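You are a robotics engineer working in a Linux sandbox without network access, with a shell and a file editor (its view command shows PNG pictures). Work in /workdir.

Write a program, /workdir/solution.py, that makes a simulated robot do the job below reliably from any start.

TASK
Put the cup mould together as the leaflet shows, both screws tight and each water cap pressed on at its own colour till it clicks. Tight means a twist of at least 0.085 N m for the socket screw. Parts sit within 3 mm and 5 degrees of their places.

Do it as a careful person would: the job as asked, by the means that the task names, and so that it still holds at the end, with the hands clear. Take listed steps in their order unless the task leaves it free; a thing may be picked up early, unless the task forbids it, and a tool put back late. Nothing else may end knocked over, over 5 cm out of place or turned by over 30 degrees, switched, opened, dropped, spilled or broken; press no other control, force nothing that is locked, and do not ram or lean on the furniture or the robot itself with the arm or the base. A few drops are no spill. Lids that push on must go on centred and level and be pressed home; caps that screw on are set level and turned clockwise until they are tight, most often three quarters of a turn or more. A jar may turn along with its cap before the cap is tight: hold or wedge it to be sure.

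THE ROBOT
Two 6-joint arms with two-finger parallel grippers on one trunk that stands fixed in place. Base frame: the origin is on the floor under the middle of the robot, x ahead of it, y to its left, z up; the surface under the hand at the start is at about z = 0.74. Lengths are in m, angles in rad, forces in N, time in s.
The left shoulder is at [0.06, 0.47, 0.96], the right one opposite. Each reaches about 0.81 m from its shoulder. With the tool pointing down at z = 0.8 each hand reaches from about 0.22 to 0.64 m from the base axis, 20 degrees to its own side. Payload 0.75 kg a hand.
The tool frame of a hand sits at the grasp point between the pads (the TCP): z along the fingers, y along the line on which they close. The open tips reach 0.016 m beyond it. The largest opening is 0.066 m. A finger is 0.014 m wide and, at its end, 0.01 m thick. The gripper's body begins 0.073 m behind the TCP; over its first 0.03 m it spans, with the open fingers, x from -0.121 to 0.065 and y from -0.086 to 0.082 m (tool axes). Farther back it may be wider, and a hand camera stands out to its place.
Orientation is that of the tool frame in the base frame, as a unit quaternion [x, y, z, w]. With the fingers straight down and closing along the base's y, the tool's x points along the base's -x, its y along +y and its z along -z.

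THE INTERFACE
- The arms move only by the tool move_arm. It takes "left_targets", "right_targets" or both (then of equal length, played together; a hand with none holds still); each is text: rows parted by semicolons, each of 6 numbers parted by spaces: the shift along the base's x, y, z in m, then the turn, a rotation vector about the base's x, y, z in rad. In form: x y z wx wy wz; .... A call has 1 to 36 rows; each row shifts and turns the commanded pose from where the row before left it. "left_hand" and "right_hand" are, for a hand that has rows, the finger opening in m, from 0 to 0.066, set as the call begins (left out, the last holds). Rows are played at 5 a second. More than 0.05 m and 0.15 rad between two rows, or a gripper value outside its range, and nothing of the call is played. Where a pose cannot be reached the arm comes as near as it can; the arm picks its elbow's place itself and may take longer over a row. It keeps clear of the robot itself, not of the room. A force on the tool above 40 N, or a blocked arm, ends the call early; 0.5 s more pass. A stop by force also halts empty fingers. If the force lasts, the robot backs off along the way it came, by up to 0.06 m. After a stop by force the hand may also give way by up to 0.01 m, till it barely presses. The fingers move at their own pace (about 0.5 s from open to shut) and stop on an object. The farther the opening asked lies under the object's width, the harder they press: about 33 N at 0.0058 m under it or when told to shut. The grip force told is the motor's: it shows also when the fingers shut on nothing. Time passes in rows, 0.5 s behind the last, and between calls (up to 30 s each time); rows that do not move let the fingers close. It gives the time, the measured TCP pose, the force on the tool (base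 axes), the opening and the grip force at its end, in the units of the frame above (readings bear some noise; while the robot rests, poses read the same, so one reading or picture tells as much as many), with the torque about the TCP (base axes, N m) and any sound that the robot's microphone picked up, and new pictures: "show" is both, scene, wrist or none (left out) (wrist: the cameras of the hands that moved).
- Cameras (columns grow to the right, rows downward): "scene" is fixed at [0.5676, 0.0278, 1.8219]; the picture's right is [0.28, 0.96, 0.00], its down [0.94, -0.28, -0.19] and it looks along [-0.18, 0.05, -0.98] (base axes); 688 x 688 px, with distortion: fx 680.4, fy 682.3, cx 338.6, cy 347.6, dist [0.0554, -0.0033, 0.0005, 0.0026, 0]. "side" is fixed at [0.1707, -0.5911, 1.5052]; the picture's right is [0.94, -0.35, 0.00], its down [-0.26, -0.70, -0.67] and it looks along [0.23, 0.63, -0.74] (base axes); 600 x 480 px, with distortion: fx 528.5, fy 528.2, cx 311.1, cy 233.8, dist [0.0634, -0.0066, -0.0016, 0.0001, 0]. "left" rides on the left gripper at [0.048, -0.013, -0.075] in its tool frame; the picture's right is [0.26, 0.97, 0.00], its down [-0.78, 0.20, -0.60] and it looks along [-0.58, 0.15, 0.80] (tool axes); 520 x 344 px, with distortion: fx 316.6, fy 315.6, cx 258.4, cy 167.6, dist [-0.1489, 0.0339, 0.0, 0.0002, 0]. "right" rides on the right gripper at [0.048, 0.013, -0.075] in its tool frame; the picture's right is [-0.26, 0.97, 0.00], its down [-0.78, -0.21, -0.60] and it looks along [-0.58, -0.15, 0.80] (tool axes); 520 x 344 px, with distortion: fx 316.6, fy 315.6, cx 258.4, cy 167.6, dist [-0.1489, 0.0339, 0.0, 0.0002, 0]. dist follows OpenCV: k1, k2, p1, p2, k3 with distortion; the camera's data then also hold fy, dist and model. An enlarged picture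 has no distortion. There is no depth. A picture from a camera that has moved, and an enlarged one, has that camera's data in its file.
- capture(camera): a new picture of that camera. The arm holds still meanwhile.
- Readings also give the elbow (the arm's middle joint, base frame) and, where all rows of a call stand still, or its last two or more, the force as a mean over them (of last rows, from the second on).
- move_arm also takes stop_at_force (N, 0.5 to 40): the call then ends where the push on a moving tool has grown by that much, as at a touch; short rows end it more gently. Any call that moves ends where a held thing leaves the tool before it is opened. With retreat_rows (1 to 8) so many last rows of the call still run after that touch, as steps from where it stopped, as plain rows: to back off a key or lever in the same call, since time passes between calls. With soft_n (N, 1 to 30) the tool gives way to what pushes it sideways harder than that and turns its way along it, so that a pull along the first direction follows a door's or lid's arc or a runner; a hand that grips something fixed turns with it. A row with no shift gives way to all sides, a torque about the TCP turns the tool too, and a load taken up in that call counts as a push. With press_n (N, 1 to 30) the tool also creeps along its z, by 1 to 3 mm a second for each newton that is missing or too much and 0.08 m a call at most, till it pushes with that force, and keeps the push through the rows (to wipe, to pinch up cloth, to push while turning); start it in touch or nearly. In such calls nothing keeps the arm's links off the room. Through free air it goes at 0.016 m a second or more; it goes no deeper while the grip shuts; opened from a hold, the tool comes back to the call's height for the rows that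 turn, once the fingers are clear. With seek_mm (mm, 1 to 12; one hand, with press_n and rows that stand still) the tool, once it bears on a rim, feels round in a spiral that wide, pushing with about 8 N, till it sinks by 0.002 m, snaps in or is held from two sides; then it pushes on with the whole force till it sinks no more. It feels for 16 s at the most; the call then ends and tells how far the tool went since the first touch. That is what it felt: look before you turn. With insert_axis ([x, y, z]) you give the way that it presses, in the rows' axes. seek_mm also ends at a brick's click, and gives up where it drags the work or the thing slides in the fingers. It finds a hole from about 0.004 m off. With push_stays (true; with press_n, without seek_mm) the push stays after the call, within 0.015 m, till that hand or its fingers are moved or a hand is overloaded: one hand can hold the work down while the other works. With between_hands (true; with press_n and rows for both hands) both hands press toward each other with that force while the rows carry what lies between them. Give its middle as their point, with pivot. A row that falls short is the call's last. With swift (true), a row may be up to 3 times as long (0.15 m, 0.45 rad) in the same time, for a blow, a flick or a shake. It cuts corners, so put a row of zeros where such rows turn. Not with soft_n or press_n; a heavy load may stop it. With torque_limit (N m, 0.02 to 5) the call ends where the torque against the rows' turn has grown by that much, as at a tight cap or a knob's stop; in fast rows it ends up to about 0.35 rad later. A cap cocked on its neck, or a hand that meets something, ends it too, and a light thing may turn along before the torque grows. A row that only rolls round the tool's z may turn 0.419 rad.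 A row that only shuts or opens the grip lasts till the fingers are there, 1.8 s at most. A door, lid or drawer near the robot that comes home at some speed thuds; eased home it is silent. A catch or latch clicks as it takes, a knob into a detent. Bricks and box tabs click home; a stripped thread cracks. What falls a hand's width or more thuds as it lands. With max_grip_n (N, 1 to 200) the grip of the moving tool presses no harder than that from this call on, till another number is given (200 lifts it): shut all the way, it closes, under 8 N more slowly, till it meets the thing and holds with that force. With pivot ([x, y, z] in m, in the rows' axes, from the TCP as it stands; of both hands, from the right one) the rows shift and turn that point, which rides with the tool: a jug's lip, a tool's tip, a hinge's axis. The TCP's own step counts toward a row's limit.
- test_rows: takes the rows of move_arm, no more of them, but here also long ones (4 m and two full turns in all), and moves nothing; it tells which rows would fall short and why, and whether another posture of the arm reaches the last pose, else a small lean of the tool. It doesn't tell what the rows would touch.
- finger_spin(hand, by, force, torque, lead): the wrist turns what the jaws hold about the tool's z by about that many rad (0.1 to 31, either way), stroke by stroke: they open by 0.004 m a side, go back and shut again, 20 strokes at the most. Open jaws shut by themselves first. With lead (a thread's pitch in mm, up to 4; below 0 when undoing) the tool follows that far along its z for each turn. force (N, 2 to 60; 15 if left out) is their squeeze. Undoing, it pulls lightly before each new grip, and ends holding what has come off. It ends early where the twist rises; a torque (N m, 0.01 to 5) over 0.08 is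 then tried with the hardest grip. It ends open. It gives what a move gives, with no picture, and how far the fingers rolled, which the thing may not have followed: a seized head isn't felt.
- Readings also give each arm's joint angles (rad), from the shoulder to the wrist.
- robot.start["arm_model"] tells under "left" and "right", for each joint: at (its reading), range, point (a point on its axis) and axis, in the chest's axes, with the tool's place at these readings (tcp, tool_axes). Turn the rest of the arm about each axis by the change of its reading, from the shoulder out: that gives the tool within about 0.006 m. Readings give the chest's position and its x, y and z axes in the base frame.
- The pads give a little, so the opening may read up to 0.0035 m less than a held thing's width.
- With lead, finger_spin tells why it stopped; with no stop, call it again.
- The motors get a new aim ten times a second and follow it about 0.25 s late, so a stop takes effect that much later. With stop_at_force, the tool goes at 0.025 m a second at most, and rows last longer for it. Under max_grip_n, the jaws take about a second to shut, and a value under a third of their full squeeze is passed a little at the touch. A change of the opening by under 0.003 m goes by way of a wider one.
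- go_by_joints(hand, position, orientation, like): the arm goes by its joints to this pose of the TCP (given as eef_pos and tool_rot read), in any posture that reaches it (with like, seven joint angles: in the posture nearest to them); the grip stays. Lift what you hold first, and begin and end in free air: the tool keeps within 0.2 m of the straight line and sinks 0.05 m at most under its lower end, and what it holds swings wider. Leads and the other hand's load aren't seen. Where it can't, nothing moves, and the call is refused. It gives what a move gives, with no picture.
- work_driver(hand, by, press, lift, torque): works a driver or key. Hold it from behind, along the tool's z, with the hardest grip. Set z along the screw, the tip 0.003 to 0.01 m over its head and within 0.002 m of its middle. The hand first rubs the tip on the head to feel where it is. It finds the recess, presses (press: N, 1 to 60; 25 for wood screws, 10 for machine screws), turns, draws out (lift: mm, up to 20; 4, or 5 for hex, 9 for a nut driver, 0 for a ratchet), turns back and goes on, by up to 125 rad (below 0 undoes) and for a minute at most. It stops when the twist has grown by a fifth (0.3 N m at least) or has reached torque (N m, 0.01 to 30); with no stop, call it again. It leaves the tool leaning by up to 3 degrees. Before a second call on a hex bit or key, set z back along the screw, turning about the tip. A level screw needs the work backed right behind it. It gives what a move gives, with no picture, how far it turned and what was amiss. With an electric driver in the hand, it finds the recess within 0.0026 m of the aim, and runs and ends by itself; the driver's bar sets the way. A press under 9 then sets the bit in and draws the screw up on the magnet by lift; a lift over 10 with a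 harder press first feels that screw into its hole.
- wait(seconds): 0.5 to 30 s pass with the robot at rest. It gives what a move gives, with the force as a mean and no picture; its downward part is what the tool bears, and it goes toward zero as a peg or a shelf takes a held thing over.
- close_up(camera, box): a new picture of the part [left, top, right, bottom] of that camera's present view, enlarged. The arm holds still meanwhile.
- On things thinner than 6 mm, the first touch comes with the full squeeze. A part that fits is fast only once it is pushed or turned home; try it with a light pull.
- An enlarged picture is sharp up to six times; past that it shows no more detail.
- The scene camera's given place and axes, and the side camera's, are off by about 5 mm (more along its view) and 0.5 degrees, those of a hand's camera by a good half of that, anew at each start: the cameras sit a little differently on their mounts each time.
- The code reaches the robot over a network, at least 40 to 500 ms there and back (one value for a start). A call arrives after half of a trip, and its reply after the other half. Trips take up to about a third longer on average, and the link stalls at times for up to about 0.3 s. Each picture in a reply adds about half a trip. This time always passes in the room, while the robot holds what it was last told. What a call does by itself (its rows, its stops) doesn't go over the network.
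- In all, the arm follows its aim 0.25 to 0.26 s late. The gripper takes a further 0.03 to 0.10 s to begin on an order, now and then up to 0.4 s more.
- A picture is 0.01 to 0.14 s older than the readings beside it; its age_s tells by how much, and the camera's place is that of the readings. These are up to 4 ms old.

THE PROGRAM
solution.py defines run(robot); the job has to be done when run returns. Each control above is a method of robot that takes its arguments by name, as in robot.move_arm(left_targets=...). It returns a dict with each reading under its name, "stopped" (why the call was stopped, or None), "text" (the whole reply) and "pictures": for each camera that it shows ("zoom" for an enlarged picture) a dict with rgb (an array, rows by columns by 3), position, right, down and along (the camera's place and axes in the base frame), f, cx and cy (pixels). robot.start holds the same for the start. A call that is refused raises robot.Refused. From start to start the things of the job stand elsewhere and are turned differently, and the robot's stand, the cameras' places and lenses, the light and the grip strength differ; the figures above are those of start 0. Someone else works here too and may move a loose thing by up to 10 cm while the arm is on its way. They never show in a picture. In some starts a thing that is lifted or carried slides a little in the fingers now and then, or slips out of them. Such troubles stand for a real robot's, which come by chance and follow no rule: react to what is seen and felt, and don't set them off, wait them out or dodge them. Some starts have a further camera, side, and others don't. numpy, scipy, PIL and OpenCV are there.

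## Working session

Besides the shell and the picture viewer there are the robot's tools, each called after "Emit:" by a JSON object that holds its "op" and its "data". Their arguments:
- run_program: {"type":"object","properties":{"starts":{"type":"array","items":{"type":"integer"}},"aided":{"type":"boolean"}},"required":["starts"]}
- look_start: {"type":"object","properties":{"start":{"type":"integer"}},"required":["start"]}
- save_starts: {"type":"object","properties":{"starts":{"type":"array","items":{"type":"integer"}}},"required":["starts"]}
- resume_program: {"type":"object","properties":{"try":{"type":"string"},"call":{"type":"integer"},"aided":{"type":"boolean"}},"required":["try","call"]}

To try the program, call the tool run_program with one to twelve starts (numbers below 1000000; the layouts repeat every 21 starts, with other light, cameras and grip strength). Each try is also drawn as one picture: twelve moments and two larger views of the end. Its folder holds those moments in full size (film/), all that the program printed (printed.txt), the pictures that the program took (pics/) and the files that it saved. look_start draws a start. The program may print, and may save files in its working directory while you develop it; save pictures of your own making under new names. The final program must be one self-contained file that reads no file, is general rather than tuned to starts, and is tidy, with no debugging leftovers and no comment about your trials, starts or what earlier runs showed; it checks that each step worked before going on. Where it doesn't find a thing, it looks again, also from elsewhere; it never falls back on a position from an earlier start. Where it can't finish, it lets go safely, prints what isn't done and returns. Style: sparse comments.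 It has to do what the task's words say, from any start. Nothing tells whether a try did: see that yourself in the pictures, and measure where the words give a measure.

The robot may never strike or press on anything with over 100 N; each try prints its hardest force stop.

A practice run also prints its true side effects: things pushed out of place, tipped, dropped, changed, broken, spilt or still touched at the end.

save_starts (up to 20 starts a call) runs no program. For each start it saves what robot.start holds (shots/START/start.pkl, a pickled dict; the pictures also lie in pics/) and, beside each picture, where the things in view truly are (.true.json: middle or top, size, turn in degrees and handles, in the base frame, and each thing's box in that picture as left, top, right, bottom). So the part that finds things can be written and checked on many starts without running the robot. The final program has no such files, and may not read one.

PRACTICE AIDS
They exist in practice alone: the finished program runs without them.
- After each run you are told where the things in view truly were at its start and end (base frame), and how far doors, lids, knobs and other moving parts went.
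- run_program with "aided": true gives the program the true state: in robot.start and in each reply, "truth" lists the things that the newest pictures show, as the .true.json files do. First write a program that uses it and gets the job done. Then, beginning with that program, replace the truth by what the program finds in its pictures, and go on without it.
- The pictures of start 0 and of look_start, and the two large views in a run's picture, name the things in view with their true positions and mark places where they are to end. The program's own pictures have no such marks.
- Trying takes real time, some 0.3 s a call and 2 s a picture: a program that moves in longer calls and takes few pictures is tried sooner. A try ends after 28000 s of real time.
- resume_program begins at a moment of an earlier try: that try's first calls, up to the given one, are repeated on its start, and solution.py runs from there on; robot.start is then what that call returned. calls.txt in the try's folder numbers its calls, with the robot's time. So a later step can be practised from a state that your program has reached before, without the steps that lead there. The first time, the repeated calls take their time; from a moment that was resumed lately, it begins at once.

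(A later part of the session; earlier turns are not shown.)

```bash
cd /workdir; cat src/plan.py src/order.py
```

```text
# For each kind: its width where it is held, the heights over its foot at which the fingertips may end,
# and the top of the band on which they bear (mm).
HOLD = {"core": (30, [22.5], 30), "ring": (38, [2.5], 9), "pillar": (12, [29, 41], 68), "stripper": (52, [2.5], 10),
        "cavity": (52, [12, 16], 28), "insert": (18, [29.8], 38), "runner": (52, [3], 14), "screw": (10, [16, 18.5], 23.5),
        "bush": (24, [15.5], 24.3), "collar": (48, [2.8], 10.8), "red cap": (22, [6], 17.5), "blue cap": (22, [6], 17.5),
        "head": (10, [18.7], 23.5)}
# A plate can also be held by the web between its two big holes.
WEB = {"stripper": 21.4, "cavity": 22.6, "runner": 41.7}
PAD = np.array([(-6.1, 0, 0), (-0.9, 0, 15.3), (9.1, 0, 15.3), (12.1, 0, 0)]) * MM
LEANS = np.radians([0, 8, 15, 22, 29, 36, 41, 46, 50, 54])
LOOK_BACK = 0.055


def block_points(*sections, step):
    """Points on the skin of a body given by its sections, (y, x0, x1, z0, z1) in mm."""
    sections, P = np.array(sections, float), []
    ys = np.linspace(*sections[[0, -1], 0], 2 + int(np.ptp(sections[:, 0]) / step))
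    for y in ys:
        x0, x1, z0, z1 = (np.interp(y, sections[:, 0], c) for c in sections.T[1:])
        xs, zs = (np.linspace(a, b, 2 + int((b - a) / step)) for a, b in ((x0, x1), (z0, z1)))
        P += [(x, y, z) for x in xs for z in zs if x in (x0, x1) or z in (z0, z1) or y in ys[[0, -1]]]
    return np.array(P) * MM


@lru_cache
def hand_points(side, opening, step=7):
    """Points on the hand's skin, in the tool frame: rail, camera, bracket with its strut, wrist and fingers."""
    camera = 13 if side == "right" else -13
    P = [block_points((-84, -21, 21, -104, -75), (-25, -32, 32, -104, -75), (25, -32, 32, -104, -75),
                      (84, -21, 21, -104, -75), step=step),
         block_points((camera - 12, 32, 66, -99, -74), (camera + 12, 32, 66, -99, -74), step=step),
         block_points((-28, -120, -56, -138, -95), (28, -120, -56, -138, -95), step=1.5 * step),
         block_points((-15, -56, -32, -120, -95), (15, -56, -32, -120, -95), step=step),
         block_points((-33, -36, 36, -235, -104), (33, -36, 36, -235, -104), step=2 * step)]
    sections = np.array([(15.3, -0.9, 9.1, 0, 2.5), (-38, -19, 20, 4.5, 25), (-50, -28, 29, 6, 25), (-75, -24, 24, 6, 26)])
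    for z in np.r_[15.3:-8:-0.4 * step, -10:-75:-step]:
        x0, x1, y0, y1 = (np.interp(-z, -sections[:, 0], c) for c in sections.T[1:])
        P.append(np.array([(x, s * (opening / MM / 2 + y), z) for x in np.linspace(x0, x1, 4) for y in (y0, y1)
                           for s in (1, -1)]) * MM)
    return np.vstack(P)


Hold = namedtuple("Hold", "cost lean tool width openings")


def holds(kind):
    """The ways to hold a part, each with the tool's pose in the part's frame."""
    width, heights, top = HOLD[kind]
    plate = kind in PLATES
    styles = [(0.5 * k, 0, width, height, (14, 9, 6), LEANS) for k, height in enumerate(heights)]
    if plate:
        styles.append((30, np.pi / 2, WEB[kind], top - 7, (10,), LEANS[:5]))
    out = []
    for cost, heading, width, height, margins, leans in styles:
        for lean, shift in product(leans, (0,) if plate else (0, -0.002, 0.002, -0.0035, 0.0035)):
            R = tool_rot(0, lean)
            T = pose(R, [shift - R[0] @ PINCH, 0, height * MM - (PAD @ R[2]).min()])
            x, _, z = apply(T, PAD[::-1]).T
            bearing = top * MM - np.interp(0, np.maximum.accumulate(x), z)
            if bearing > 0.0028:
                out.append(Hold(cost + 5 * lean ** 2 + (shift / 0.0022) ** 2 + (0.004 / bearing) ** 2, lean,
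                                pose(rz(heading)) @ T, width * MM, [(width + m) * MM for m in margins]))
    return out


def hold_at(cost, lean, x, z, width):
    R = tool_rot(0, lean)
    return Hold(cost, lean, pose(R, np.array([x, 0, z]) * MM - R @ PINCH), width * MM, [(width + m) * MM for m in (14, 9, 6)])


def side_holds(kind):
    """The ways to hold a part from its side, so as to lay it down anew."""
    width, heights, top = HOLD[kind]
    return [hold_at(5 * (lean - np.pi / 2) ** 2, side * lean, -side * shift, (heights[-1] + top) / 2, width)
            for lean, side, shift in product(np.radians(np.arange(60, 145, 12)), (1, -1), (0, 2))]


HOLDS = {kind: holds(kind) for kind in HOLD}
HOLDS["key"] = [hold_at(5 * lean ** 2, lean, 1.5, KEY - 10, 16) for lean in np.radians(np.arange(0, 67, 6))]
END_HOLDS = [hold_at(0, lean, -27, KEY - 10, 16) for lean in np.radians([48, 54, 60])]


def yaw_of(T):
    return np.arctan2(T[1, 0], T[0, 0])


def upright(yaw, foot):
    return pose(rz(yaw), foot)


CELL, FAR, UNIT = 0.003, 0.018, 0.00015
CORNER, CELLS = np.array([0.1, -0.75, TABLE - 0.006]), (270, 500, 92)


def in_units(gaps):
    return (np.clip(gaps, -FAR, FAR) / UNIT).round().astype(np.int8)


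@lru_cache(60)
def imprint(solid, place):
    T = np.reshape(place, (4, 4))
    P = apply(T, solid.skin)
    lo, hi = (np.clip((p - CORNER) / CELL, 0, CELLS).astype(int) for p in (P.min(0) - FAR, P.max(0) + FAR + CELL))
    box = tuple(map(slice, lo, hi))
    cells = CORNER + CELL * np.mgrid[box].reshape(3, -1).T
    return box, in_units(solid.gap(apply(inv(T), cells)).reshape(hi - lo))


class Room:
    """How far each place over the table lies from the nearest thing, up to FAR."""

    def __init__(self, bodies):
        self.bodies = bodies
        self.field = np.empty(CELLS, np.int8)
        self.field[:] = in_units(CORNER[2] - TABLE + CELL * np.arange(CELLS[2]))
        for solids, T in bodies:
            for box, gaps in (imprint(s, tuple(T.flat)) for s in solids):
                np.minimum(self.field[box], gaps, out=self.field[box])

    def gap(self, P):
        return UNIT * map_coordinates(self.field, np.moveaxis((P - CORNER) / CELL, -1, 0), float, order=1, mode="nearest")

    def rise(self, kind, foot):
        """How far a part must be lifted to pass over what stands near it."""
        reach = np.linalg.norm(SHAPES[kind][0].hi[:2]) + 0.03
        P = np.vstack([apply(T, s.skin) for solids, T in self.bodies for s in solids if solids is not SHAPES["leaflet"]])
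        return max(P[np.hypot(*(P - foot)[:, :2].T) < reach, 2].max(initial=0) + 0.01 - foot[2], 0.025)


# `turn` is about the part's own axis. The empty hand comes or goes by `back` along its fingers;
# `way` is the lift and the way back with the part.
Stance = namedtuple("Stance", "cost turn opening back way")
Plan = namedtuple("Plan", "cost arm hold take put")
NO_STANCE = Stance(np.inf, np.eye(4), OPEN, 0, (0, 0))
NO_PLAN = Plan(np.inf, None, None, None, None)
LOW_WAYS = [(0.005, 0.06), (0.02, 0.06), (0.005, 0.1), (0.02, 0.1), (0.005, 0.14)]


def strain(arm, poses):
    """A cost for an elbow that is nearly straight and a wrist that is little bent or far rolled."""
    q = arm.joints(poses)
    cost = (np.maximum(0.95 - q[..., 2], 0) / 0.3) ** 2 + (np.maximum(0.55 - q[..., 4], 0) / 0.2) ** 2 + q[..., 5] ** 2 / 3
    return np.where(arm.reaches(poses), cost, np.inf)


def crowding(room, P):
    """A cost for how near points come to things or, less so, to the table; infinite where they touch."""
    height, gaps = P[..., 2] - TABLE, room.gap(P)
    table = np.where(gaps > height - 0.0002, 0.003, 0)
    nearest = (gaps + table).min(-1)
    cost = np.maximum(0.01 / np.maximum(nearest + 0.001, 1e-4) - 0.6, 0) ** 2
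    return np.where((nearest > 0.0004) & (height.min(-1) > 0.0012), cost, np.inf)


def good_enough(choices, rate):
    """The cost and the best of the choices, which are rated in turn till one is good; later ones cost more."""
    best = (np.inf, choices[0])
    for k, choice in enumerate(choices):
        if best[0] > 1.5 * k + 0.5 or k == 0:
            best = min(best, (rate(choice) + 1.5 * k, choice), key=first)
    return best


def turns(kind, T, mould):
    """The turns about a part's own axis that make no matter, with a cost for each."""
    if kind == "key":
        offs = np.radians(np.tile(np.arange(-21, 22, 7), 2))
        return offs + np.repeat([0, np.pi], 7), 20 * offs ** 2
    if kind in PLATES or abs(T[2, 2]) < 0.9:
        return np.array([0, np.pi]), 0
    return yaw_of(mould) - yaw_of(T) + np.radians(np.arange(0, 360, 7.5)), 0


class Stances:
    """The ways for one hand to take a part from T, or to put it there."""

    def __init__(self, room, arm, kind, T, taking, holds=None):
        self.room, self.arm, self.kind, self.holds, self.known = room, arm, kind, holds or HOLDS[kind], {}
        rise = room.rise(kind, T[:3, 3])
        self.ways = [(rise, 0.0)] + (LOW_WAYS if taking else [])
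        angles, extra = turns(kind, T, room.bodies[0][1])
        self.turns = np.array([pose(rz(a)) for a in angles])
        tools = T @ self.turns @ np.array([h.tool for h in self.holds])[:, None]
        costs = strain(arm, np.array([tools, raised(tools, 0.025 if taking else rise), backed(tools, LOOK_BACK)])).max(0) + extra
        costs += [[3 * arm.mishaps[kind, hold.lean]] for hold in self.holds]
        high = tools.copy()
        high[..., 2, 3] = TRAVEL + 0.03
        costs[(arm.joints(high)[..., 4] < LOWEST[4]) | (tools[..., 2, 2] > -0.38)] = np.inf
        self.tools, self.costs, self.bounds = tools, costs, costs.copy()
        for h, hold in enumerate(self.holds):
            fit = costs[h] < np.inf
            if fit.any():
                P = apply_each(tools[h, fit], hand_points(arm.side, hold.openings[-1], 30))
                self.bounds[h, fit] += crowding(room, P)

    def best(self, h):
        """The best stance with hold h."""
        if h not in self.known:
            best = NO_STANCE
            for y in np.argsort(self.bounds[h])[:12]:
                if self.bounds[h, y] < best.cost - 0.5:
                    best = min(best, self.closely(h, y, best.cost - self.costs[h, y]), key=first)
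            self.known[h] = best
        return self.known[h]

    def least(self):
        """The cost of the best hold and stance."""
        costs, best = np.array([hold.cost for hold in self.holds]), np.inf
        bounds = costs + self.bounds.min(1)
        for h in np.argsort(bounds):
            if bounds[h] < 0.8 * best - 1:
                best = min(best, costs[h] + self.best(h).cost)
        return best

    def rate(self, poses, P):
        poses = np.array(poses)
        return crowding(self.room, apply_each(poses, P).reshape(-1, 3)) if self.arm.reaches(poses).all() else np.inf

    def closely(self, h, y, limit):
        arm, hold, tool = self.arm, self.holds[h], self.tools[h, y]
        skin = apply(inv(hold.tool), np.vstack([s.skin for s in SHAPES[self.kind]]))

        def loaded(way):
            poses = arm.way_up(tool, *way)
            free = len(spaced(way[0])) - 1
            part = self.room.gap(apply_each(np.array(poses[free:]), skin)).min()
            return self.rate(poses[1:], hand_points(arm.side, hold.width)) if part > 0.0025 else np.inf

        near = [backed(tool, d) for d in (0, 0.012, 0.03)]
        cost, opening = good_enough(hold.openings, lambda o: self.rate(near, hand_points(arm.side, o)))
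        if cost >= limit:
            return NO_STANCE
        far, back = good_enough((LOOK_BACK, 0.1, 0.14),
                                lambda d: self.rate(arm.way_up(tool, 0, d)[3:], hand_points(arm.side, opening)))
        if far >= limit:
            return NO_STANCE
        out, way = good_enough(self.ways, loaded)
        return Stance(self.costs[h, y] + max(cost, far, out), self.turns[y], opening, back, way)


def carry(takes, puts, best=NO_PLAN):
    """The best plan that joins the two, if it beats the one given."""
    bounds = np.array([hold.cost for hold in takes.holds]) + takes.bounds.min(1) + 1.5 * puts.bounds.min(1)
    for h in np.argsort(bounds):
        if bounds[h] < 0.85 * best.cost - 0.5 and takes.best(h).cost < np.inf:
            hold, take, put = takes.holds[h], takes.best(h), puts.best(h)
            best = min(best, Plan(hold.cost + take.cost + 1.5 * put.cost, takes.arm, hold, take, put), key=first)
    return best


def stroke(room, arm, hold, foot, step, least, most):
    """The cost and the falling headings of the best stroke about the upright through foot; its sizes are in degrees."""
    yaws, best = np.radians(np.arange(360, -360, -step)), (np.inf, None)
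    tools = np.array([upright(yaw, foot) for yaw in yaws]) @ hold.tool
    strains = strain(arm, np.array([tools, raised(tools, 0.02)])).max(0)
    fit = strains < 4
    if fit.any():
        P = hand_points(arm.side, hold.openings[0], 14)
        fit[fit] = room.gap(apply_each(tools[fit], P[P[:, 2] < 0])).min(1) > 0.005
    for n in range(round(least / step), round(most / step) + 1, 2):
        for i in np.flatnonzero(np.convolve(fit, np.ones(n + 1), "valid") > n):
            best = min(best, (hold.cost + 300 / (n * step) + strains[i:i + n + 1].mean(), yaws[i:i + n + 1]), key=first)
    return best


# In the leaflet's order: the part, its places (mm, the mould's axes), the height of its foot there,
# and the height at which it meets a rim on the way down.
Step = namedtuple("Step", "kind places foot rim")
STEPS = [Step("core", [(30, 0), (-30, 0)], 12, 32),
         Step("ring", [(30, 0), (-30, 0)], 32, 54),
         Step("pillar", [(72, 0), (-72, 0)], 12, 32),
         Step("stripper", [(0, 0)], 32, 82),
         Step("cavity", [(0, 0)], 42, 82),
         Step("insert", [(30, 0), (-30, 0)], 42, 70),
         Step("runner", [(0, 0)], 70, 82),
         Step("screw", [(57, 17), (-57, -17)], 70, 84),
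         Step("bush", [(0, 0)], 70.5, 84),
         Step("collar", [(0, 0)], 84, 96),
         Step("red cap", [(112, -36)], 12, 28),
         Step("blue cap", [(-112, -36)], 12, 28)]
STAGE = {step.kind: k for k, step in enumerate(STEPS)}
SCREW_HOME, SCREW = 0.066, 0.024
DETOUR = 30
Move = namedtuple("Move", "thing plan goal final")


class Planner:
    """Chooses the next move: a part into the mould, or to a handier spot on the table."""

    def __init__(self, world, arms):
        self.world, self.arms, self.times, self.laid = world, arms, {}, []
        feet = np.vstack([apply(t.T, s.skin) for t in world.things if t.kind != "leaflet" for s in t.solids])
        self.table = ConvexHull(feet[:, :2]).equations

    def waiting(self, kind=None):
        return [t for t in self.world.things if t.loose and not t.placed and kind in (None, t.kind)]

    def goals(self, kind):
        """The places for this kind that are still empty."""
        step, side = STEPS[STAGE[kind]], (self.world.red_side if "cap" in kind else 1, 1)
        goals = [self.world.one("base").T @ pose(p=np.r_[np.multiply(place, side), step.foot] * MM) for place in step.places]
        filled = [t.T[:2, 3] for t in self.world.things if t.placed and t.kind == kind]
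        return [G for G in goals if all(np.linalg.norm(p - G[:2, 3]) > 0.01 for p in filled)]

    def foreseen(self, stage, *but):
        """The bodies as they will stand when that step begins."""
        stay = [t.body for t in self.world.things if t not in but and (t.placed or STAGE.get(t.kind, stage) >= stage)]
        return stay + [(SHAPES[step.kind], G) for step in STEPS[:stage] for G in self.goals(step.kind)]

    def stances(self, bodies, kind, T, taking):
        room = Room(bodies)
        return [Stances(room, arm, kind, T, taking) for arm in self.arms]

    def take_cost(self, thing, bodies):
        return min(s.least() for s in self.stances(bodies, thing.kind, thing.T, True))

    def time_for(self, thing, stage):
        """The step at which the part is best picked up: the growing mould may bar the way to it later."""
        if thing not in self.times:
            own = STAGE[thing.kind]
            costs = {own: self.take_cost(thing, self.foreseen(own, thing))}
            if costs[own] > DETOUR:
                for k in range(own - 1, stage - 1, -1):
                    costs[k] = DETOUR + self.take_cost(thing, self.foreseen(k, thing))
            self.times[thing] = min(costs, key=costs.get)
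            log("   time for", thing.kind, {k: round(c) if c < 1e9 else c for k, c in costs.items()}) if len(costs) > 1 else 0  #D
        return self.times[thing]

    def direct(self, thing, goal, bodies):
        """The best plan to carry the part to its goal, and the cost of doing so directly or by a detour."""
        takes, puts = self.stances(bodies, thing.kind, thing.T, True), self.stances(bodies, thing.kind, goal, False)
        plan = NO_PLAN
        for pair in zip(takes, puts):
            plan = carry(*pair, plan)
        if plan.cost < DETOUR:
            return plan, plan.cost
        return plan, min(plan.cost, DETOUR + min(s.least() for s in takes) + 1.5 * min(s.least() for s in puts))

    def spots(self, kind, bodies, arms, distance=0.54):
        """Free places on the table, those first that are roomy and handy for these arms."""
        if kind == "key":
            return [upright(yaw, p) for p in self.world.rack_holes() for yaw in np.arange(6) * np.pi / 6]
        points = np.array([(x, y, TABLE) for x in np.arange(*AREA[:, 0], 0.02) for y in np.arange(*AREA[:, 1], 0.02)])
        yaws = np.radians(np.arange(0, 180, 30)) if kind in PLATES else [0]
        poses = np.array([upright(yaw, p) for p in points for yaw in yaws])
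        skin = SHAPES[kind][0].skin
        P = apply_each(poses, skin[::1 + len(skin) // 60])
        inside = np.all([(P[..., :2] @ side[:2]).max(1) < -side[2] for side in self.table], 0)
        poses, clear = poses[inside], gap(P[inside], bodies, 0.08).min(1)
        costs = ((0.08 - clear) / 0.025) ** 2
        for arm in arms:
            d = (poses[:, :3, 3] - SHOULDER[arm.side]) * (1, 1, 0)
            costs += ((np.linalg.norm(d, axis=1) - distance) / 0.09) ** 2
            if kind in PLATES:
                costs += 2 * (1 - ((d * poses[:, :3, 0]).sum(1) ** 2 / (d * d).sum(1)))
        out = []
        for T in poses[np.argsort(costs)][clear[np.argsort(costs)] > 0.012]:
            if all(np.linalg.norm((T - U)[:3, 3]) > 0.035 or abs(wrap(yaw_of(T) - yaw_of(U))) > 0.6 for U in out):
                out.append(T)
                if len(out) == 12:
                    break
        return out

    def detour(self, thing, goal):
        """The best move to a spot from which the part can be taken to its goal when its time comes."""
        kind, best, least = thing.kind, None, np.inf
        now, then = self.world.bodies(thing), self.foreseen(STAGE[kind], thing)
        room, later = Room(now), Room(then)
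        for takes, puts in product(self.stances(now, kind, thing.T, True), self.stances(then, kind, goal, False)):
            bound = takes.least() + 1.5 * puts.least()
            for spot in self.spots(kind, now, (takes.arm, puts.arm)) if bound < least else ():
                if bound + 4 < least:
                    plan = carry(takes, Stances(room, takes.arm, kind, spot, False))
                    if plan.cost < least:
                        cost = plan.cost + carry(Stances(later, puts.arm, kind, spot, True), puts).cost
                        if cost < least:
                            best, least = Move(thing, plan, spot, False), cost
        return best

    def turn_round(self, thing):
        """A move that lays a fallen part down so that it can be stood up."""
        kind, bodies, best, least = thing.kind, self.world.bodies(thing), None, np.inf
        room, holds = Room(bodies), side_holds(kind)
        lying = max(SHAPES[kind][0].rests(), key=lambda T: T[2, 2])
        for arm in self.arms:
            takes = Stances(room, arm, kind, thing.T, True, holds)
            bound = takes.least()
            for spot, yaw in product(self.spots(kind, bodies, [arm], 0.42), np.arange(8) * np.pi / 4):
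                if bound + 12 < least:
                    T = spot @ pose(rz(yaw)) @ lying
                    then = Stances(room, arm, kind, T, True).least()
                    if bound + then < least:
                        plan = carry(takes, Stances(room, arm, kind, T, False, holds))
                        if plan.cost + then < least:
                            best, least = Move(thing, plan, T, False), plan.cost + then
        return best

    def aside(self, thing):
        moves = (self.detour(thing, goal) for goal in self.goals(thing.kind))
        return next((move for move in moves if move), None)

    def next_move(self, stage):
        kind = STEPS[stage].kind
        for thing in self.waiting():
            if thing.kind != kind and self.time_for(thing, stage) <= stage:
                self.times[thing] = STAGE[thing.kind]
                move = self.aside(thing)
                if move:
                    return move
        things, goals, options = self.waiting(kind), self.goals(kind), []
        for (i, thing), (j, goal) in product(enumerate(things), enumerate(goals)):
            plan, cost = self.direct(thing, goal, self.world.bodies(thing))
            then = 0
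            if cost < np.inf and len(things) == len(goals) == 2:
                then = self.direct(things[1 - i], goals[1 - j], [*self.world.bodies(*things), (thing.solids, goal)])[1]
            options.append((cost + min(then, 500), cost, Move(thing, plan, goal, True)))
        for _, cost, move in sorted(options, key=first):
            if move.thing.fallen and cost > 2 * DETOUR and move.thing not in self.laid:
                self.laid.append(move.thing)
                move = self.turn_round(move.thing) or move
                if not move.final:
                    return move
            detour = self.detour(move.thing, move.goal) if cost < move.plan.cost else None
            if detour or move.plan.cost < np.inf:
                return detour or move
        for thing, other in product(things, self.waiting()):
            if 0 < np.linalg.norm(other.middle - thing.middle) < 0.15:
                move = self.take_cost(thing, self.world.bodies(thing, other)) < np.inf and self.aside(other)
                if move:
                    return move
        raise Trouble(f"no way to reach the {kind}" if things else f"the {kind} is not in sight")

    def refuge(self, arm):
        """A stance and a spot for setting down what the hand holds."""
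        kind, bodies = arm.load.kind, self.world.bodies(arm.load)
        room, found = Room(bodies), []
        rest = np.eye(4) if abs(arm.hold.lean) < 1 else max(SHAPES[kind][0].rests(), key=lambda T: T[2, 2])
        for k, spot in enumerate(self.spots(kind, bodies, [arm])):
            stance = Stances(room, arm, kind, spot @ rest, False, [arm.hold]).best(0)
            found.append((stance.cost + 0.3 * k, stance, spot @ rest))
        if not found or min(found, key=first)[0] == np.inf:
            raise Trouble(f"no room to set the {kind} down")
        return min(found, key=first)[1:]

    def strokes(self, screw):
        """The arm, hold and falling headings that give the longest stroke with a good bite on the screw's head."""
        room, foot = Room(self.world.bodies(screw)), [*screw.T[:2, 3], TABLE + SCREW_HOME]
        found = [(*stroke(room, arm, hold, foot, 7.5, 45, 180), arm, hold) for arm, hold in product(self.arms, HOLDS["head"])]
        cost, yaws, arm, hold = min(found, key=first)
        if cost == np.inf:
            raise Trouble("no way to turn the screw")
        return arm, hold, yaws

    def key_stroke(self, arm, hold, screw):
        room = Room(self.world.bodies(self.world.one("key")))
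        return stroke(room, arm, hold, [*screw.T[:2, 3], TABLE + SCREW_HOME + SCREW], 2.5, 70, 110)

    def key_plans(self, screws):
        """The plan to take the key from its holder and, if the other hand must work it, the plan to take it over."""
        key, best = self.world.one("key"), (np.inf,)
        room = Room(self.world.bodies(key))
        for arm, other in (self.arms, self.arms[::-1]):
            takes = Stances(room, arm, "key", key.T, True)
            ends = Stances(room, other, "key", key.T, True, END_HOLDS)
            for h, hold in enumerate(takes.holds):
                cost = sum(self.key_stroke(arm, hold, screw)[0] for screw in screws)
                if cost < best[0]:
                    take = takes.best(h)
                    best = min(best, (cost + take.cost, Plan(0, arm, hold, take, take), None), key=first)
                for e, end in enumerate(END_HOLDS):
                    fetch = ends.best(e)
                    if hold.lean + end.lean > 1.75 and cost + fetch.cost + DETOUR < best[0]:
                        best = (cost + fetch.cost + DETOUR, Plan(0, other, end, fetch, fetch), (arm, hold))
        if best[0] == np.inf:
            raise Trouble("no way to work the key")
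        return best[1:]

    def meeting(self, giver, taker, hold):
        """The key's pose, in the giver's terms, in which the two hands meet at most ease."""
        heading, height = -np.sign(SHOULDER[giver.side][1]) * np.pi / 2, TRAVEL + 0.036 - giver.hold.tool[2, 3]
        places = grid((X, 0.1, 0.025), (Y, 0.1, 0.025)) + (0.38, 0, height)
        poses = np.array([upright(heading + turn, p) for p in places for turn in (-0.3, -0.15, 0, 0.15, 0.3)])
        tools = ((giver, poses @ giver.hold.tool), (taker, poses @ HALF_TURN @ hold.tool))
        return poses[sum(strain(arm, T) + strain(arm, backed(T, LOOK_BACK)) for arm, T in tools).argmin()]
```

```bash
cd /workdir; cat src/world.py src/find.py
```

```text
PLATES = ("stripper", "cavity", "runner")
COUNT = {"stripper": 1, "cavity": 1, "runner": 1, "pillar": 2, "collar": 1, "ring": 2, "insert": 2, "core": 2,
         "red cap": 1, "blue cap": 1, "bush": 1, "screw": 2}
HALF_TURN = pose(rz(np.pi))
RACK_BEHIND, HOLDER_BESIDE = pose(p=(0, 0.137, 0)), pose(p=(0.24, 0.135, 0))
LIKELY = 0.42
IN_HOLDER = pose(p=KEY_FOOT * MM * UP)


class Thing:
    def __init__(self, kind, T):
        self.kind, self.T, self.solids = kind, T, SHAPES[kind]
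        self.loose, self.round = kind in COUNT, isinstance(self.solids[0], Turned)
        self.placed, self.turned, self.twist, self.heading = False, 0.0, 0.0, None

    @property
    def body(self):
        return self.solids, self.T

    @property
    def fallen(self):
        return self.T[2, 2] < 0.9

    @property
    def level(self):
        """The height of the face on which a round part rests."""
        r, z = self.solids[0].profile.T
        return self.T[2, 3] + (z * self.T[2, 2] - r * np.hypot(*self.T[:2, 2])).min()

    @property
    def middle(self):
        return apply(self.T, (self.solids[0].lo + self.solids[0].hi) / 2)


def gap(P, bodies, far=0.05):
    """How far each of the points lies from the nearest body, up to far."""
    out = np.full(P.shape[:-1], far)
    for solids, T in bodies:
        local = apply(inv(T), P)
        for s in solids:
            near = ((local > s.lo - far) & (local < s.hi + far)).all(-1)
            if near.any():
                out[near] = np.minimum(out[near], s.gap(local[near]))
    return out


def pose_of(view, bodies):
    """The share of the bodies' edges that shows, and the first body's pose, when they are fitted as one."""
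    T = bodies[0][1]
    D, share, _ = align(view, bodies, [], T[:3, 3], [0.01] * 5 + [0.03], (10, 8, 6, 4, 3, 2, 2))
    return share, D @ T


def colour_fits(kind, warm, red):
    if kind == "red cap":
        return red > 0.2 and red > 0.72 * warm
    if kind == "blue cap":
        return warm < -0.12
    if kind == "stripper":
        return warm < -0.04
    if kind in ("core", "collar"):
        return warm > 0.1 and red < 0.72 * warm
    return -0.08 < warm < (0.45 if kind == "ring" else 0.2)


class World:
    """What stands where. Its frame is the base frame, but for the scene camera's error along the table."""

    def __init__(self, robot):
        self.robot = robot
        self.things = []
        self.corrections = {}
        self.upset, self.not_there, self.lost, self.on_mould = set(), [], [], True

    def bodies(self, *but):
        return [t.body for t in self.things if t not in but]

    def one(self, kind):
        return next(t for t in self.things if t.kind == kind)

    def top(self):
        """The plate that lies uppermost in the mould, or the base."""
        return max((t for t in self.things if t.kind == "base" or t.placed and t.kind in PLATES), key=lambda t: t.T[2, 3])

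    def missing(self):
        return [k for k, n in COUNT.items() if sum(t.kind == k for t in self.things) < n]

    def picture(self, camera, box=None, white=None):
        if box is None:
            view = View(self.robot.capture(camera=camera)["pictures"][camera])
        else:
            view = View(self.robot.close_up(camera=camera, box=[int(b) for b in box])["pictures"]["zoom"])
        view.T = self.corrections.get(camera, np.eye(4)) @ view.T
        view.white = table_colour(view) if white is None else white
        return view

    def enlarge(self, camera, whole, uv, size):
        size = min(int(size), whole.w)
        extent = np.array([size, size * whole.h // whole.w])
        corner = np.clip(uv - extent / 2, 0, (whole.w, whole.h) - extent).astype(int)
        return self.picture(camera, [*corner, *(corner + extent)], whole.white)

    def mould_view(self, camera, whole, base):
        points = np.vstack([apply(base @ pose(p=(0, y, z)), SHAPES["base"][1].skin) for y, z in ((0, 0.06), (0.09, 0))])
        uv = whole.project(points)
        size = (np.ptp(uv, axis=0) * (1, whole.w / whole.h)).max()
        return self.enlarge(camera, whole, (uv.min(0) + uv.max(0)) / 2, size + 16)

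    def tiles(self, camera, whole):
        """Enlarged pictures that cover the table."""
        uv = plan_view(whole, 0.02, 0.02)[0][2:-2, 3:-3].reshape(-1, 2)
        uv = uv[whole.within(uv)]
        size = int(whole.w * 0.00062 / pixel_size(whole, self.one("base").middle))
        extent = np.array([size, size * whole.h // whole.w])
        counts = np.maximum(np.ceil((np.ptp(uv, axis=0) - 30) / (extent - 30)), 1).astype(int)
        us, vs = (np.linspace(a, b, n) for a, b, n in zip(uv.min(0) + extent / 2, uv.max(0) - extent / 2, counts))
        return [self.enlarge(camera, whole, np.array([u, v]), size) for u in us for v in vs
                if (np.abs(uv - (u, v)) < extent / 2 - 15).all(1).sum() > 6]

    def find_fixtures(self, camera):
        whole = self.picture(camera)
        for guess in flat_search(whole, SHAPES["base"][0], 3):
            view = self.mould_view(camera, whole, guess)
            share, seen = max((pose_of(view, [(SHAPES["base"], guess @ turn)]) for turn in (np.eye(4), HALF_TURN)),
                              key=first)
            if share > 0.55:
                break
        else:
            raise Trouble("the mould's base is not in sight")
        both = pose_of(view, [(SHAPES["base"], seen), (SHAPES["rack"], seen @ RACK_BEHIND)])
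        if both[0] > 0.85 * share:
            seen = both[1]
        eye = view.T[:3, 3]
        place = eye + (seen[:3, 3] - eye) * (TABLE - eye[2]) / (seen[2, 3] - eye[2])
        base = pose(rz(np.arctan2(seen[1, 0], seen[0, 0])), place)
        self.corrections[camera] = base @ inv(seen)
        for v in (whole, view):
            v.T = self.corrections[camera] @ v.T
        warm = tint(view, view.project(apply(base, [[(s * (NIPPLE[0] + 10) * MM, NIPPLE[1] * MM, 0.012) for s in (1, -1)]])))[0]
        self.red_side = 1 if warm[0, 0] > warm[0, 1] else -1
        self.things = [Thing("base", base), Thing("leaflet", find_leaflet(whole, base))]
        tiles = self.tiles(camera, whole)
        self.find_fixture(tiles, "rack", [base @ RACK_BEHIND, *flat_search(whole, SHAPES["rack"][0], 2)])
        self.find_key(whole, tiles)
        return whole, tiles

    def find_fixture(self, views, kind, guesses):
        score, T = max((self.try_fit(views, kind, T @ turn) for T in guesses for turn in (np.eye(4), HALF_TURN)), key=first)
        self.things.append(Thing(kind, T))
        log(kind, round(score, 2), ((inv(self.one("base").T) @ T)[:2, 3] * 1e3).round(1), np.degrees(np.arctan2(T[1, 0], T[0, 0])).round())  #D

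    def find_key(self, whole, tiles):
        base, handle = self.one("base").T, find_handle(whole)
        self.things = [t for t in self.things if t.kind not in ("key", "holder")]
        under = pose(base[:3, :3], handle[:3, 3])
        self.find_fixture(tiles, "key", [base @ HOLDER_BESIDE @ IN_HOLDER, handle @ IN_HOLDER])
        self.find_fixture(tiles, "holder", [base @ HOLDER_BESIDE, under, under @ pose(rz(np.pi / 2))])

    def try_fit(self, views, kind, T, others=()):
        """A score for such a thing near T, and the pose in which it fits best."""
        thing, others = Thing(kind, T), [*self.bodies(), *others]
        view = clearest(views, thing.middle)
        thing.T = slide(view, thing.solids, T, others)
        return self.score(view, thing, others), thing.T

    def score(self, view, thing, others):
        score, sight, colour = match(view, thing.solids, thing.T, others)
        score *= min(1.0, 0.5 + sight)
        if not thing.loose or score < 0.15:
            return score
        if not colour_fits(thing.kind, *colour):
            return 0.0
        errors = sum(np.linalg.norm(t.middle - thing.middle) < 0.008 and t.T[:3, 2] @ thing.T[:3, 2] > 0.8 for t in self.not_there)
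        if not self.expected(thing.kind, thing.T):
            score *= 0.7 if thing.round and thing.level > TABLE + 0.008 else min(1.0, 0.25 + 0.85 * novelty(view, thing, others))
        return score - 0.12 * errors

    def expected(self, kind, T):
        """Whether T is a place in the rack, or the one in which such a part was last known."""
        places = [t.T[:3, 3] for t in self.lost if t.kind == kind] + list(self.rack_holes()) * (kind == "pillar")
        return T[2, 2] > 0.9 and any(np.linalg.norm(p - T[:3, 3]) < 0.003 for p in places)

    def has_room(self, kind, T):
        middle = Thing(kind, T).middle
        if any(t.kind == kind and np.linalg.norm(t.middle - middle) < 0.008 for t in self.things):
            return False
        return self.expected(kind, T) or gap(np.vstack([middle, apply(T, SHAPES[kind][0].skin)]), self.bodies()).min() > -0.0025

    def rack_holes(self):
        rack = self.one("rack")
        return apply(rack.T, [(x, y, 0.004) for x, y, d in rack.solids[0].holes if d > 0.012])

    def accept(self, views, guesses, others=()):
        """Takes in the best of the guesses, (kind, pose) pairs, for the things that are missing."""
        fits = [(*self.try_fit(views, kind, T, others), kind) for kind, T in guesses]
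        for score, T, kind in sorted(fits, key=lambda f: -f[0]):
            if score > LIKELY and kind in self.missing() and self.has_room(kind, T):
                thing = Thing(kind, T)
                if self.score(clearest(views, thing.middle), thing, [*self.bodies(), *others]) > LIKELY:
                    self.things.append(thing)
                    log("   found", kind, round(score, 2), T[:3, 3], T[:3, 2].round(2))  #D

    def strange_spots(self, views, others):
        """Places on the table near which a picture shows edges that no known thing explains."""
        spots = np.array([(x, y, TABLE) for x in np.arange(*AREA[:, 0], 0.04) for y in np.arange(*AREA[:, 1], 0.04)])
        strange, around = {}, grid((X, 0.04, 0.01), (Y, 0.04, 0.01))
        for view in views:
            edges = (view.edges() > 0.56) & (distances(view, [*self.bodies(), *others]) > 6)
            strange[view] = cv2.distanceTransform((~edges).astype(np.uint8), cv2.DIST_L2, 3)
        for spot in spots:
            view = clearest(views, spot + 0.01 * UP)
            uv, reach = view.project(spot + 0.01 * UP), 0.036 / pixel_size(view, spot)
            if reach > 20 and view.within(uv, -reach / 2) and view.sample(uv[None, None], strange[view])[0, 0] < reach:
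                if on_table(view, view.project(spot + around)[None]).mean() > 0.2:
                    yield spot

    def postures(self, kind):
        """How such a part may stand or, once it has been upset, lie on a level face."""
        rests = SHAPES[kind][0].rests() if kind in self.upset else []
        lying = [pose(rz(a)) @ T for T in rests if T[2, 2] > -0.9 for a in np.arange(24) * np.pi / 12]
        return [np.eye(4), *lying, *(T for T in rests if T[2, 2] < -0.9 and kind not in ("ring", "collar", "pillar"))]

    def guesses(self, views, kind, spots, others):
        postures, out = self.postures(kind), []
        found = [cell_search(clearest(views, p + 0.015 * UP), SHAPES[kind], pose(p=p) @ T, 0.02) for p in spots for T in postures]
        for score, T in sorted(found, key=lambda f: -f[0]):
            if score > 0.35 and len(out) < 12 + len(postures) and self.has_room(kind, T):
                if all(np.linalg.norm((T - U)[:3, 3]) > 0.004 + 0.006 * (T[2, 2] < 0.9) or T[:3, 2] @ U[:3, 2] < 0.8 for U in out):
                    out.append(T)
        scores = [self.score(clearest(views, T[:3, 3]), Thing(kind, T), [*self.bodies(), *others]) + 0.1 * (1 - k / len(out))
                  for k, T in enumerate(out)]
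        return [(kind, out[k]) for k in np.argsort(scores)[::-1][:6 if len(postures) == 1 else 10]]

    def decks(self):
        """Places on the mould where a part may have been left."""
        top, spots = self.top(), apply(self.one("base").T, grid((X, 0.12, 0.04), (Y, 0.04, 0.04)) + 0.012 * UP)
        return [*spots, *apply(top.T, grid((X, 0.08, 0.04), (Y, 0.01, 0.01)) + top.solids[0].hi[2] * UP)]

    def find_parts(self, whole, views, others=()):
        """Looks for the parts that are missing, on the table, in the rack and, if need be, on the mould."""
        likely = [(t.kind, t.T) for t in self.lost] + [("pillar", pose(p=p)) for p in self.rack_holes()]
        for group in (PLATES, [k for k in COUNT if k not in (*PLATES, "screw")], ["screw"]):
            known = 0
            while known < len(self.things) and (kinds := [k for k in self.missing() if k in group]):
                known = len(self.things)
                if group is PLATES:
                    guesses = [(k, T) for k in kinds for T in flat_search(whole, SHAPES[k][0], 4)]
                else:
                    spots = [*self.strange_spots(views, others), *(self.decks() if self.on_mould else ())]
                    guesses = [g for k in kinds for g in self.guesses(views, k, spots, others)]
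                    log("   spots", len(spots))  #D
                self.accept(views, guesses + [g for g in likely if g[0] in kinds], others)

    def best_posture(self, thing, looks):
        """The score and the pose with which a part fits best in all these pictures, each with the fingers in it."""
        def fit(T, half, step, slack):
            shifts = grid((X, half, step), (Y, half, step))
            scores = sum(shift_scores(view, outline(view, thing.solids, T, (), 8, -1e4), T, shifts, slack) for view, _ in looks)
            return scores.max(), pose(p=shifts[scores.argmax()]) @ T

        def score(T, view, others):
            return self.score(view, Thing(thing.kind, slide(view, thing.solids, T, others, 4)), others)

        spot, found = pose(p=[*thing.middle[:2], thing.level]), []
        for _, T in sorted((fit(spot @ T, 0.03, 0.003, 10) for T in self.postures(thing.kind)), key=first)[-12:]:
            spins = (motion(np.r_[0, 0, 0, a * UP], Thing(thing.kind, T).middle) for a in np.linspace(-0.12, 0.12, 5))
            T = max((fit(spin @ T, 0.003, 0.00075, 4) for spin in spins), key=first)[1]
            found.append((np.mean([score(T, view, [*self.bodies(thing), hand]) for view, hand in looks]), T))
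        log("   postures", [(round(float(s), 2), *T[:3, 2].round(1).tolist()) for s, T in sorted(found, key=first)[::-1][:5]])  #D
        return max(found, key=first)

    def revise(self, whole, views, others=()):
        """Forgets the loose parts that do not show where they should, and looks for those that are missing."""
        for thing in [t for t in self.things if t.loose and not t.placed]:
            view, rest = clearest(views, thing.middle), [*self.bodies(thing), *others]
            if view.within(view.project(thing.middle), 10) and pixel_size(view, thing.middle) < 0.0013:
                T = slide(view, thing.solids, thing.T, rest)
                score, sight, _ = match(view, thing.solids, T, rest)
                log("   still there", thing.kind, round(score, 2), round(sight, 2), ((T - thing.T)[:2, 3] * 1e3).round(1))  #D
                if sight > 0.75 and score < 0.25:
                    self.things.remove(thing)
                elif sight > 0.75 and score > 0.6 and np.linalg.norm((T - thing.T)[:3, 3]) > 0.003:
                    thing.T = T
        if self.missing():
            log("   looking for", self.missing())  #D
            self.find_parts(whole, views, others)
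            log("   missing", self.missing())  #D

    def look_again(self, camera):
        whole = self.picture(camera)
        self.revise(whole, self.tiles(camera, whole))

    def look_with_hand(self, view, own_fingers):
        view.white = table_colour(view, [own_fingers, *self.bodies()])
        self.revise(view, [view], [own_fingers])


AREA = np.array([(0.2, -0.66), (0.84, 0.68)])
X, Y = np.eye(3)[:2]


def plan_view(view, height, step):
    """Where a grid of points at this height over the table lies in the picture, and the grid's x and y."""
    x, y = (np.arange(a, b, step) for a, b in AREA.T)
    return view.project(np.stack([*np.meshgrid(x, y), np.full((len(y), len(x)), TABLE + height)], -1)), x, y


def best_places(maps, x, y, points, channels, count):
    """Slides and turns a flat pattern over the maps; channels(yaw) tells which map each of its points reads."""
    step = x[1] - x[0]
    pad = int(np.abs(points[:, :2]).max() * 1.5 / step)
    maps = np.pad(maps, ((0, 0), (pad, pad), (pad, pad)))
    best, yaw = np.zeros((2, len(y), len(x)), np.float32)
    for a in np.radians(np.arange(-90, 90, 3)):
        score = np.zeros_like(best)
        for (i, j, _), k in zip(np.round(points @ rz(a).T / step).astype(int) + pad, channels(a)):
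            score += maps[k, j:j + len(y), i:i + len(x)]
        yaw[score > best] = a
        best = np.maximum(best, score)
    out = []
    for _ in range(count):
        j, i = np.unravel_index(best.argmax(), best.shape)
        out.append(pose(rz(yaw[j, i]), (x[i], y[j], TABLE)))
        cv2.circle(best, (int(i), int(j)), int(0.025 / step), 0, -1)
    return out


def flat_search(view, solid, count):
    """Likely poses, but for half a turn, of a flat-topped body on the table."""
    uv, x, y = plan_view(view, solid.hi[2], 0.002)
    E = np.vstack(solid.curves(UP, 0.006))
    E = E[E[:, 2] > solid.hi[2] - 1e-6]
    maps = ridge_maps(view.sample(uv), 2) * view.within(uv)
    return best_places(maps, x, y, E[:, :3], lambda a: direction_bins(E[:, 3:] @ rz(a + np.pi / 2).T), count)


def table_colour(view, hiding=()):
    points = grid((X, 0.2, 0.01), (Y, 0.6, 0.01)) + (0.47, 0, TABLE)
    uv = view.project(points)
    seen = view.within(uv) & ~hidden(points, view.T[:3, 3], hiding)
    return np.median(view.sample(uv[None], view.rgb)[0, seen] if seen.any() else view.rgb.reshape(-1, 3), 0) + 1.0


def tint(view, uv):
    """How much warmer (red over blue) and redder (red over green) than the table the picture is there."""
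    r, g, b = np.moveaxis((view.sample(uv, view.rgb) + 1.0) / view.white, -1, 0)
    return (r - b) / (r + b), (r - g) / (r + g)


def find_handle(view):
    handle = SHAPES["key"][0]
    uv, x, y = plan_view(view, handle.hi[2] - 0.004, 0.002)
    warm, red = tint(view, uv)
    orange = (warm > 0.3) & (warm > 1.3 * red) & (red > 0.1) & view.within(uv)
    inside = grid((X, 0.037, 0.004), (Y, 0.005, 0.005))
    around = np.vstack([grid((X, 0.037, 0.004)) + s * 0.018 * Y for s in (1, -1)])
    maps = np.array([orange, -0.5 * orange], np.float32)
    return best_places(maps, x, y, np.vstack([inside, around]), lambda a: [0] * len(inside) + [1] * len(around), 1)[0]


def find_leaflet(view, base):
    """The sheet stands behind the mould, and is brighter than what lies around it."""
    sheet = SHAPES["leaflet"][0]
    E = np.vstack(sheet.curves(UP, 0.02))
    inward = np.cross(np.cross(*sheet.lines[:2, 1] - sheet.lines[:2, 0]), E[:, 3:])
    inward /= np.linalg.norm(inward, axis=1)[:, None]
    grey = np.log(view.rgb.mean(2, dtype=np.float32) + 10)
    shifts = grid((base[:3, 0], 0.16, 0.004), (base[:3, 1], 0.12, 0.004))
    best = (-np.inf, None)
    for a in np.radians(np.arange(-30, 31, 2)):
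        T = base @ pose(rz(a), 0.27 * Y)
        inner, outer = (view.project((apply(T, E[:, :3] + k * inward) + shifts[:, None]).astype(np.float32))
                        for k in (0.003, -0.015))
        score = (np.minimum(view.sample(inner, grey) - view.sample(outer, grey), 0.4) * view.within(outer)).sum(1)
        best = max(best, (score.max(), pose(p=shifts[score.argmax()]) @ T), key=lambda b: b[0])
    return best[1]


def clearest(views, point):
    """The view in which the point lies farthest from the border."""
    def room(view):
        uv = view.project(point)
        return min(*uv, *((view.w, view.h) - uv))
    return max(views, key=room)


def pixel_size(view, point):
    return np.linalg.norm(view.T[:3, 3] - point) / view.f[0]


def match(view, solids, T, others):
    """How well a body's edges show (0 to 1), how much of it is in sight, and its tint."""
    spacing = min(4.0, 0.003 / pixel_size(view, T[:3, 3]))
    E = outline(view, solids, T, others, spacing)
    if len(E) < 8:
        return 0.0, 0.0, (0.0, 0.0)
    sight = len(E) / len(outline(view, solids, T, (), spacing, -1e4))
    colour = [float(c.mean()) for c in tint(view, pixels_and_normals(view, E, T)[0][None])]
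    return float(shift_scores(view, E, T, np.zeros((1, 3)), 2)[0]), sight, colour


def cell_search(view, solids, T, half):
    """The best place for the body within half of T on its plane, and its score."""
    size = pixel_size(view, T[:3, 3])
    E = outline(view, solids, T, (), max(4.0, np.linalg.norm(solids[0].hi - solids[0].lo) / size / 12), -1e4)
    shifts = grid((X, half + size, 3 * size), (Y, half + size, 3 * size))
    scores = shift_scores(view, E, T, shifts, 4)
    return scores.max(), pose(p=shifts[scores.argmax()]) @ T


def slide(view, solids, T, others, reach=5, rise=1e-6):
    """The pose on its plane, give or take rise, in which the body fits the picture best."""
    turn = 1e-6 if isinstance(solids[0], Turned) and abs(T[2, 2]) > 0.9 else 0.06
    spread, middle = [0.004, 0.004, rise, 1e-6, 1e-6, turn], apply(T, (solids[0].lo + solids[0].hi) / 2)
    return align(view, [(solids, T)], others, middle, spread, (reach, 4, 3, 2, 2))[0] @ T


def pinpoint(view, bodies, others, pivot, doubt):
    """Like align, for a covariance as the prior. It searches first, and takes no depth from how large things show."""
    size, E = pixel_size(view, pivot), scene_outline(view, bodies, others, 5)
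    if len(E) < 8:
        return np.eye(4), 0.0, doubt
    H = null_space([np.r_[pivot - view.T[:3, 3], 0, 0, 0]]).T
    prior = H @ doubt @ H.T + 1e-12 * np.eye(5)
    shifts = grid(*[(a, 2.5 * np.sqrt(a @ doubt[:3, :3] @ a), 2 * size) for a in view.T[:3, :2].T])
    costs = (shifts @ np.linalg.inv(doubt[:3, :3] + np.eye(3) * (2 * size) ** 2) * shifts).sum(1)
    start = np.r_[shifts[(shift_scores(view, E, np.eye(4), shifts, 4) - 0.004 * costs).argmax()], 0, 0, 0]
    D, share, C = align(view, bodies, others, pivot, H.T @ np.linalg.cholesky(prior), (6, 4, 3, 2, 2), start)
    gain = doubt @ H.T @ np.linalg.inv(prior)
    left = doubt - gain @ (prior - H @ C @ H.T) @ gain.T + np.diag([size] * 3 + [10 * size] * 3) ** 2
    return motion(gain @ H @ small_motion(D, pivot), pivot), share, left


def bearings(view, solids, T, others, P):
    """For each of the shifts P, how well a thin thing shows at best, and at which turn about the line of sight."""
    foot, tilts, step = T[:3, 3], np.linspace(-0.18, 0.18, 13), 0.0003
    ray = (foot - view.T[:3, 3]) / np.linalg.norm(foot - view.T[:3, 3])
    axes = null_space([ray])
    cells, index = np.unique((P @ axes / step).round() @ (1, 1j), return_inverse=True)
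    E, shifts = scene_outline(view, [(solids, T)], others, 6), step * np.c_[cells.real, cells.imag] @ axes.T
    scores = np.array([shift_scores(view, E, motion(np.r_[0, 0, 0, a * ray], foot), shifts, 4) - a * a for a in tilts])
    return scores.max(0)[index], tilts[scores.argmax(0)][index], ray * (1, 1, 0)


def cross_bearing(looks, solids, T):
    """The pose near T in which a thin thing shows best in all the pictures, and how well it does.

    Each picture comes with the bodies that may hide it."""
    P, found = grid((X, 0.008, 0.0004), (Y, 0.008, 0.0004), (UP, 0.00101, 0.0005)), []
    for rise in np.arange(-3, 4) * 0.0025:
        scores, tilts, rays = map(np.array, zip(*(bearings(view, solids, pose(p=rise * UP) @ T, others, P) for view, others in looks)))
        total = scores.mean(0) - np.minimum(10 * np.hypot(*P[:, :2].T), 0.04) - np.minimum(15 * np.abs(P[:, 2] + rise), 0.05)
        k = total.argmax()
        found.append((total[k], np.r_[P[k] + rise * UP, np.linalg.solve(rays.T @ rays + 0.02 * np.eye(3), rays.T @ tilts[:, k])]))
    score, x = max(found, key=first)
    return motion(x, T[:3, 3]) @ T, score


def track(looks, solids, T):
    """The exact pose of a thin thing from pictures of it."""
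    for view, others in looks:
        view.discount(view.project(scene_outline(view, others, [], 2)[:, :3]), 4)
    found, score = cross_bearing(looks, THREADED if solids is SHAPES["screw"] else solids, T)
    T, doubt = found if score > 0.35 else T, np.diag([0.0008] * 3 + [0.025, 0.025, 0.015]) ** 2
    for view, others in looks:
        D, share, left = pinpoint(view, [(solids, T)], others, T[:3, 3], doubt)
        log("   load", round(score, 2), round(share, 2), (small_motion(D, T[:3, 3]) * 1e3).round(2))  #D
        if share > 0.3:
            T, doubt = D @ T, left + np.diag([1e-4, 1e-4, 5e-4, 0.008, 0.008, 0]) ** 2
    return T, score


def socket_heading(view, screw, others):
    """The heading of a flat side of the screw's socket, but for sixths of a turn, and how well it shows."""
    D = pinpoint(view, [(SHAPES["screw"], screw)], others, screw[:3, 3], np.diag([0.0007] * 3 + [1e-6] * 3) ** 2)[0]
    poses = [pose(rz(yaw), apply(D, screw[:3, 3])) for yaw in np.radians(np.arange(0, 60, 3))]
    outlines, shifts = [outline(view, SOCKET, T, others, 1.5) for T in poses], grid((X, 2e-4, 1e-4), (Y, 2e-4, 1e-4))
    if min(map(len, outlines)) < 20:
        raise Trouble("the screw's socket is hidden")
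    T = poses[np.argmax([shift_scores(view, E, T, shifts, 1).max() for E, T in zip(outlines, poses)])]
    D, share, _ = align(view, [(SOCKET, T)], others, T[:3, 3], [3e-4] * 3 + [1e-6, 1e-6, 0.1], (4, 3, 2, 2), spacing=1.5)
    return yaw_of(D @ T), share


def distances(view, bodies):
    """How many pixels each pixel lies from the bodies."""
    free = np.ones((view.h, view.w), np.uint8)
    for solids, T in bodies:
        for s in solids:
            P = apply(inv(view.T) @ T, s.skin)
            uv = view.pixels(P[(P[:, 2] > 0.01) & (np.hypot(P[:, 0], P[:, 1]) < 1.4 * P[:, 2])])
            if len(uv) > 2:
                cv2.fillConvexPoly(free, cv2.convexHull(uv.round().astype(np.int32)), 0)
    return cv2.distanceTransform(free, cv2.DIST_L2, 3)


def on_table(view, uv):
    """Whether the picture has the table's tint at these places."""
    return np.abs(tint(view, uv)).max(0) < 0.06


def novelty(view, thing, others):
    """Near 1 where edges that no other thing explains fill the thing's outline, with bare table around."""
    own, free, edges = distances(view, [thing.body]), distances(view, others) > 4, view.edges()
    ring = free & (own > 4) & (own < 4 + 0.006 / pixel_size(view, thing.middle))
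    inside, around = (free & (own < 3) & (edges > 0.5)).sum(), (ring & (edges > 0.62)).sum()
    foreign = ~on_table(view, np.argwhere(ring)[None, :30000, ::-1]) if ring.any() else np.zeros(1)
    return inside / (inside + 5 * around + foreign.sum() + 0.3 * (free & (own > 0) & (own < 1.5)).sum() + 10)
```

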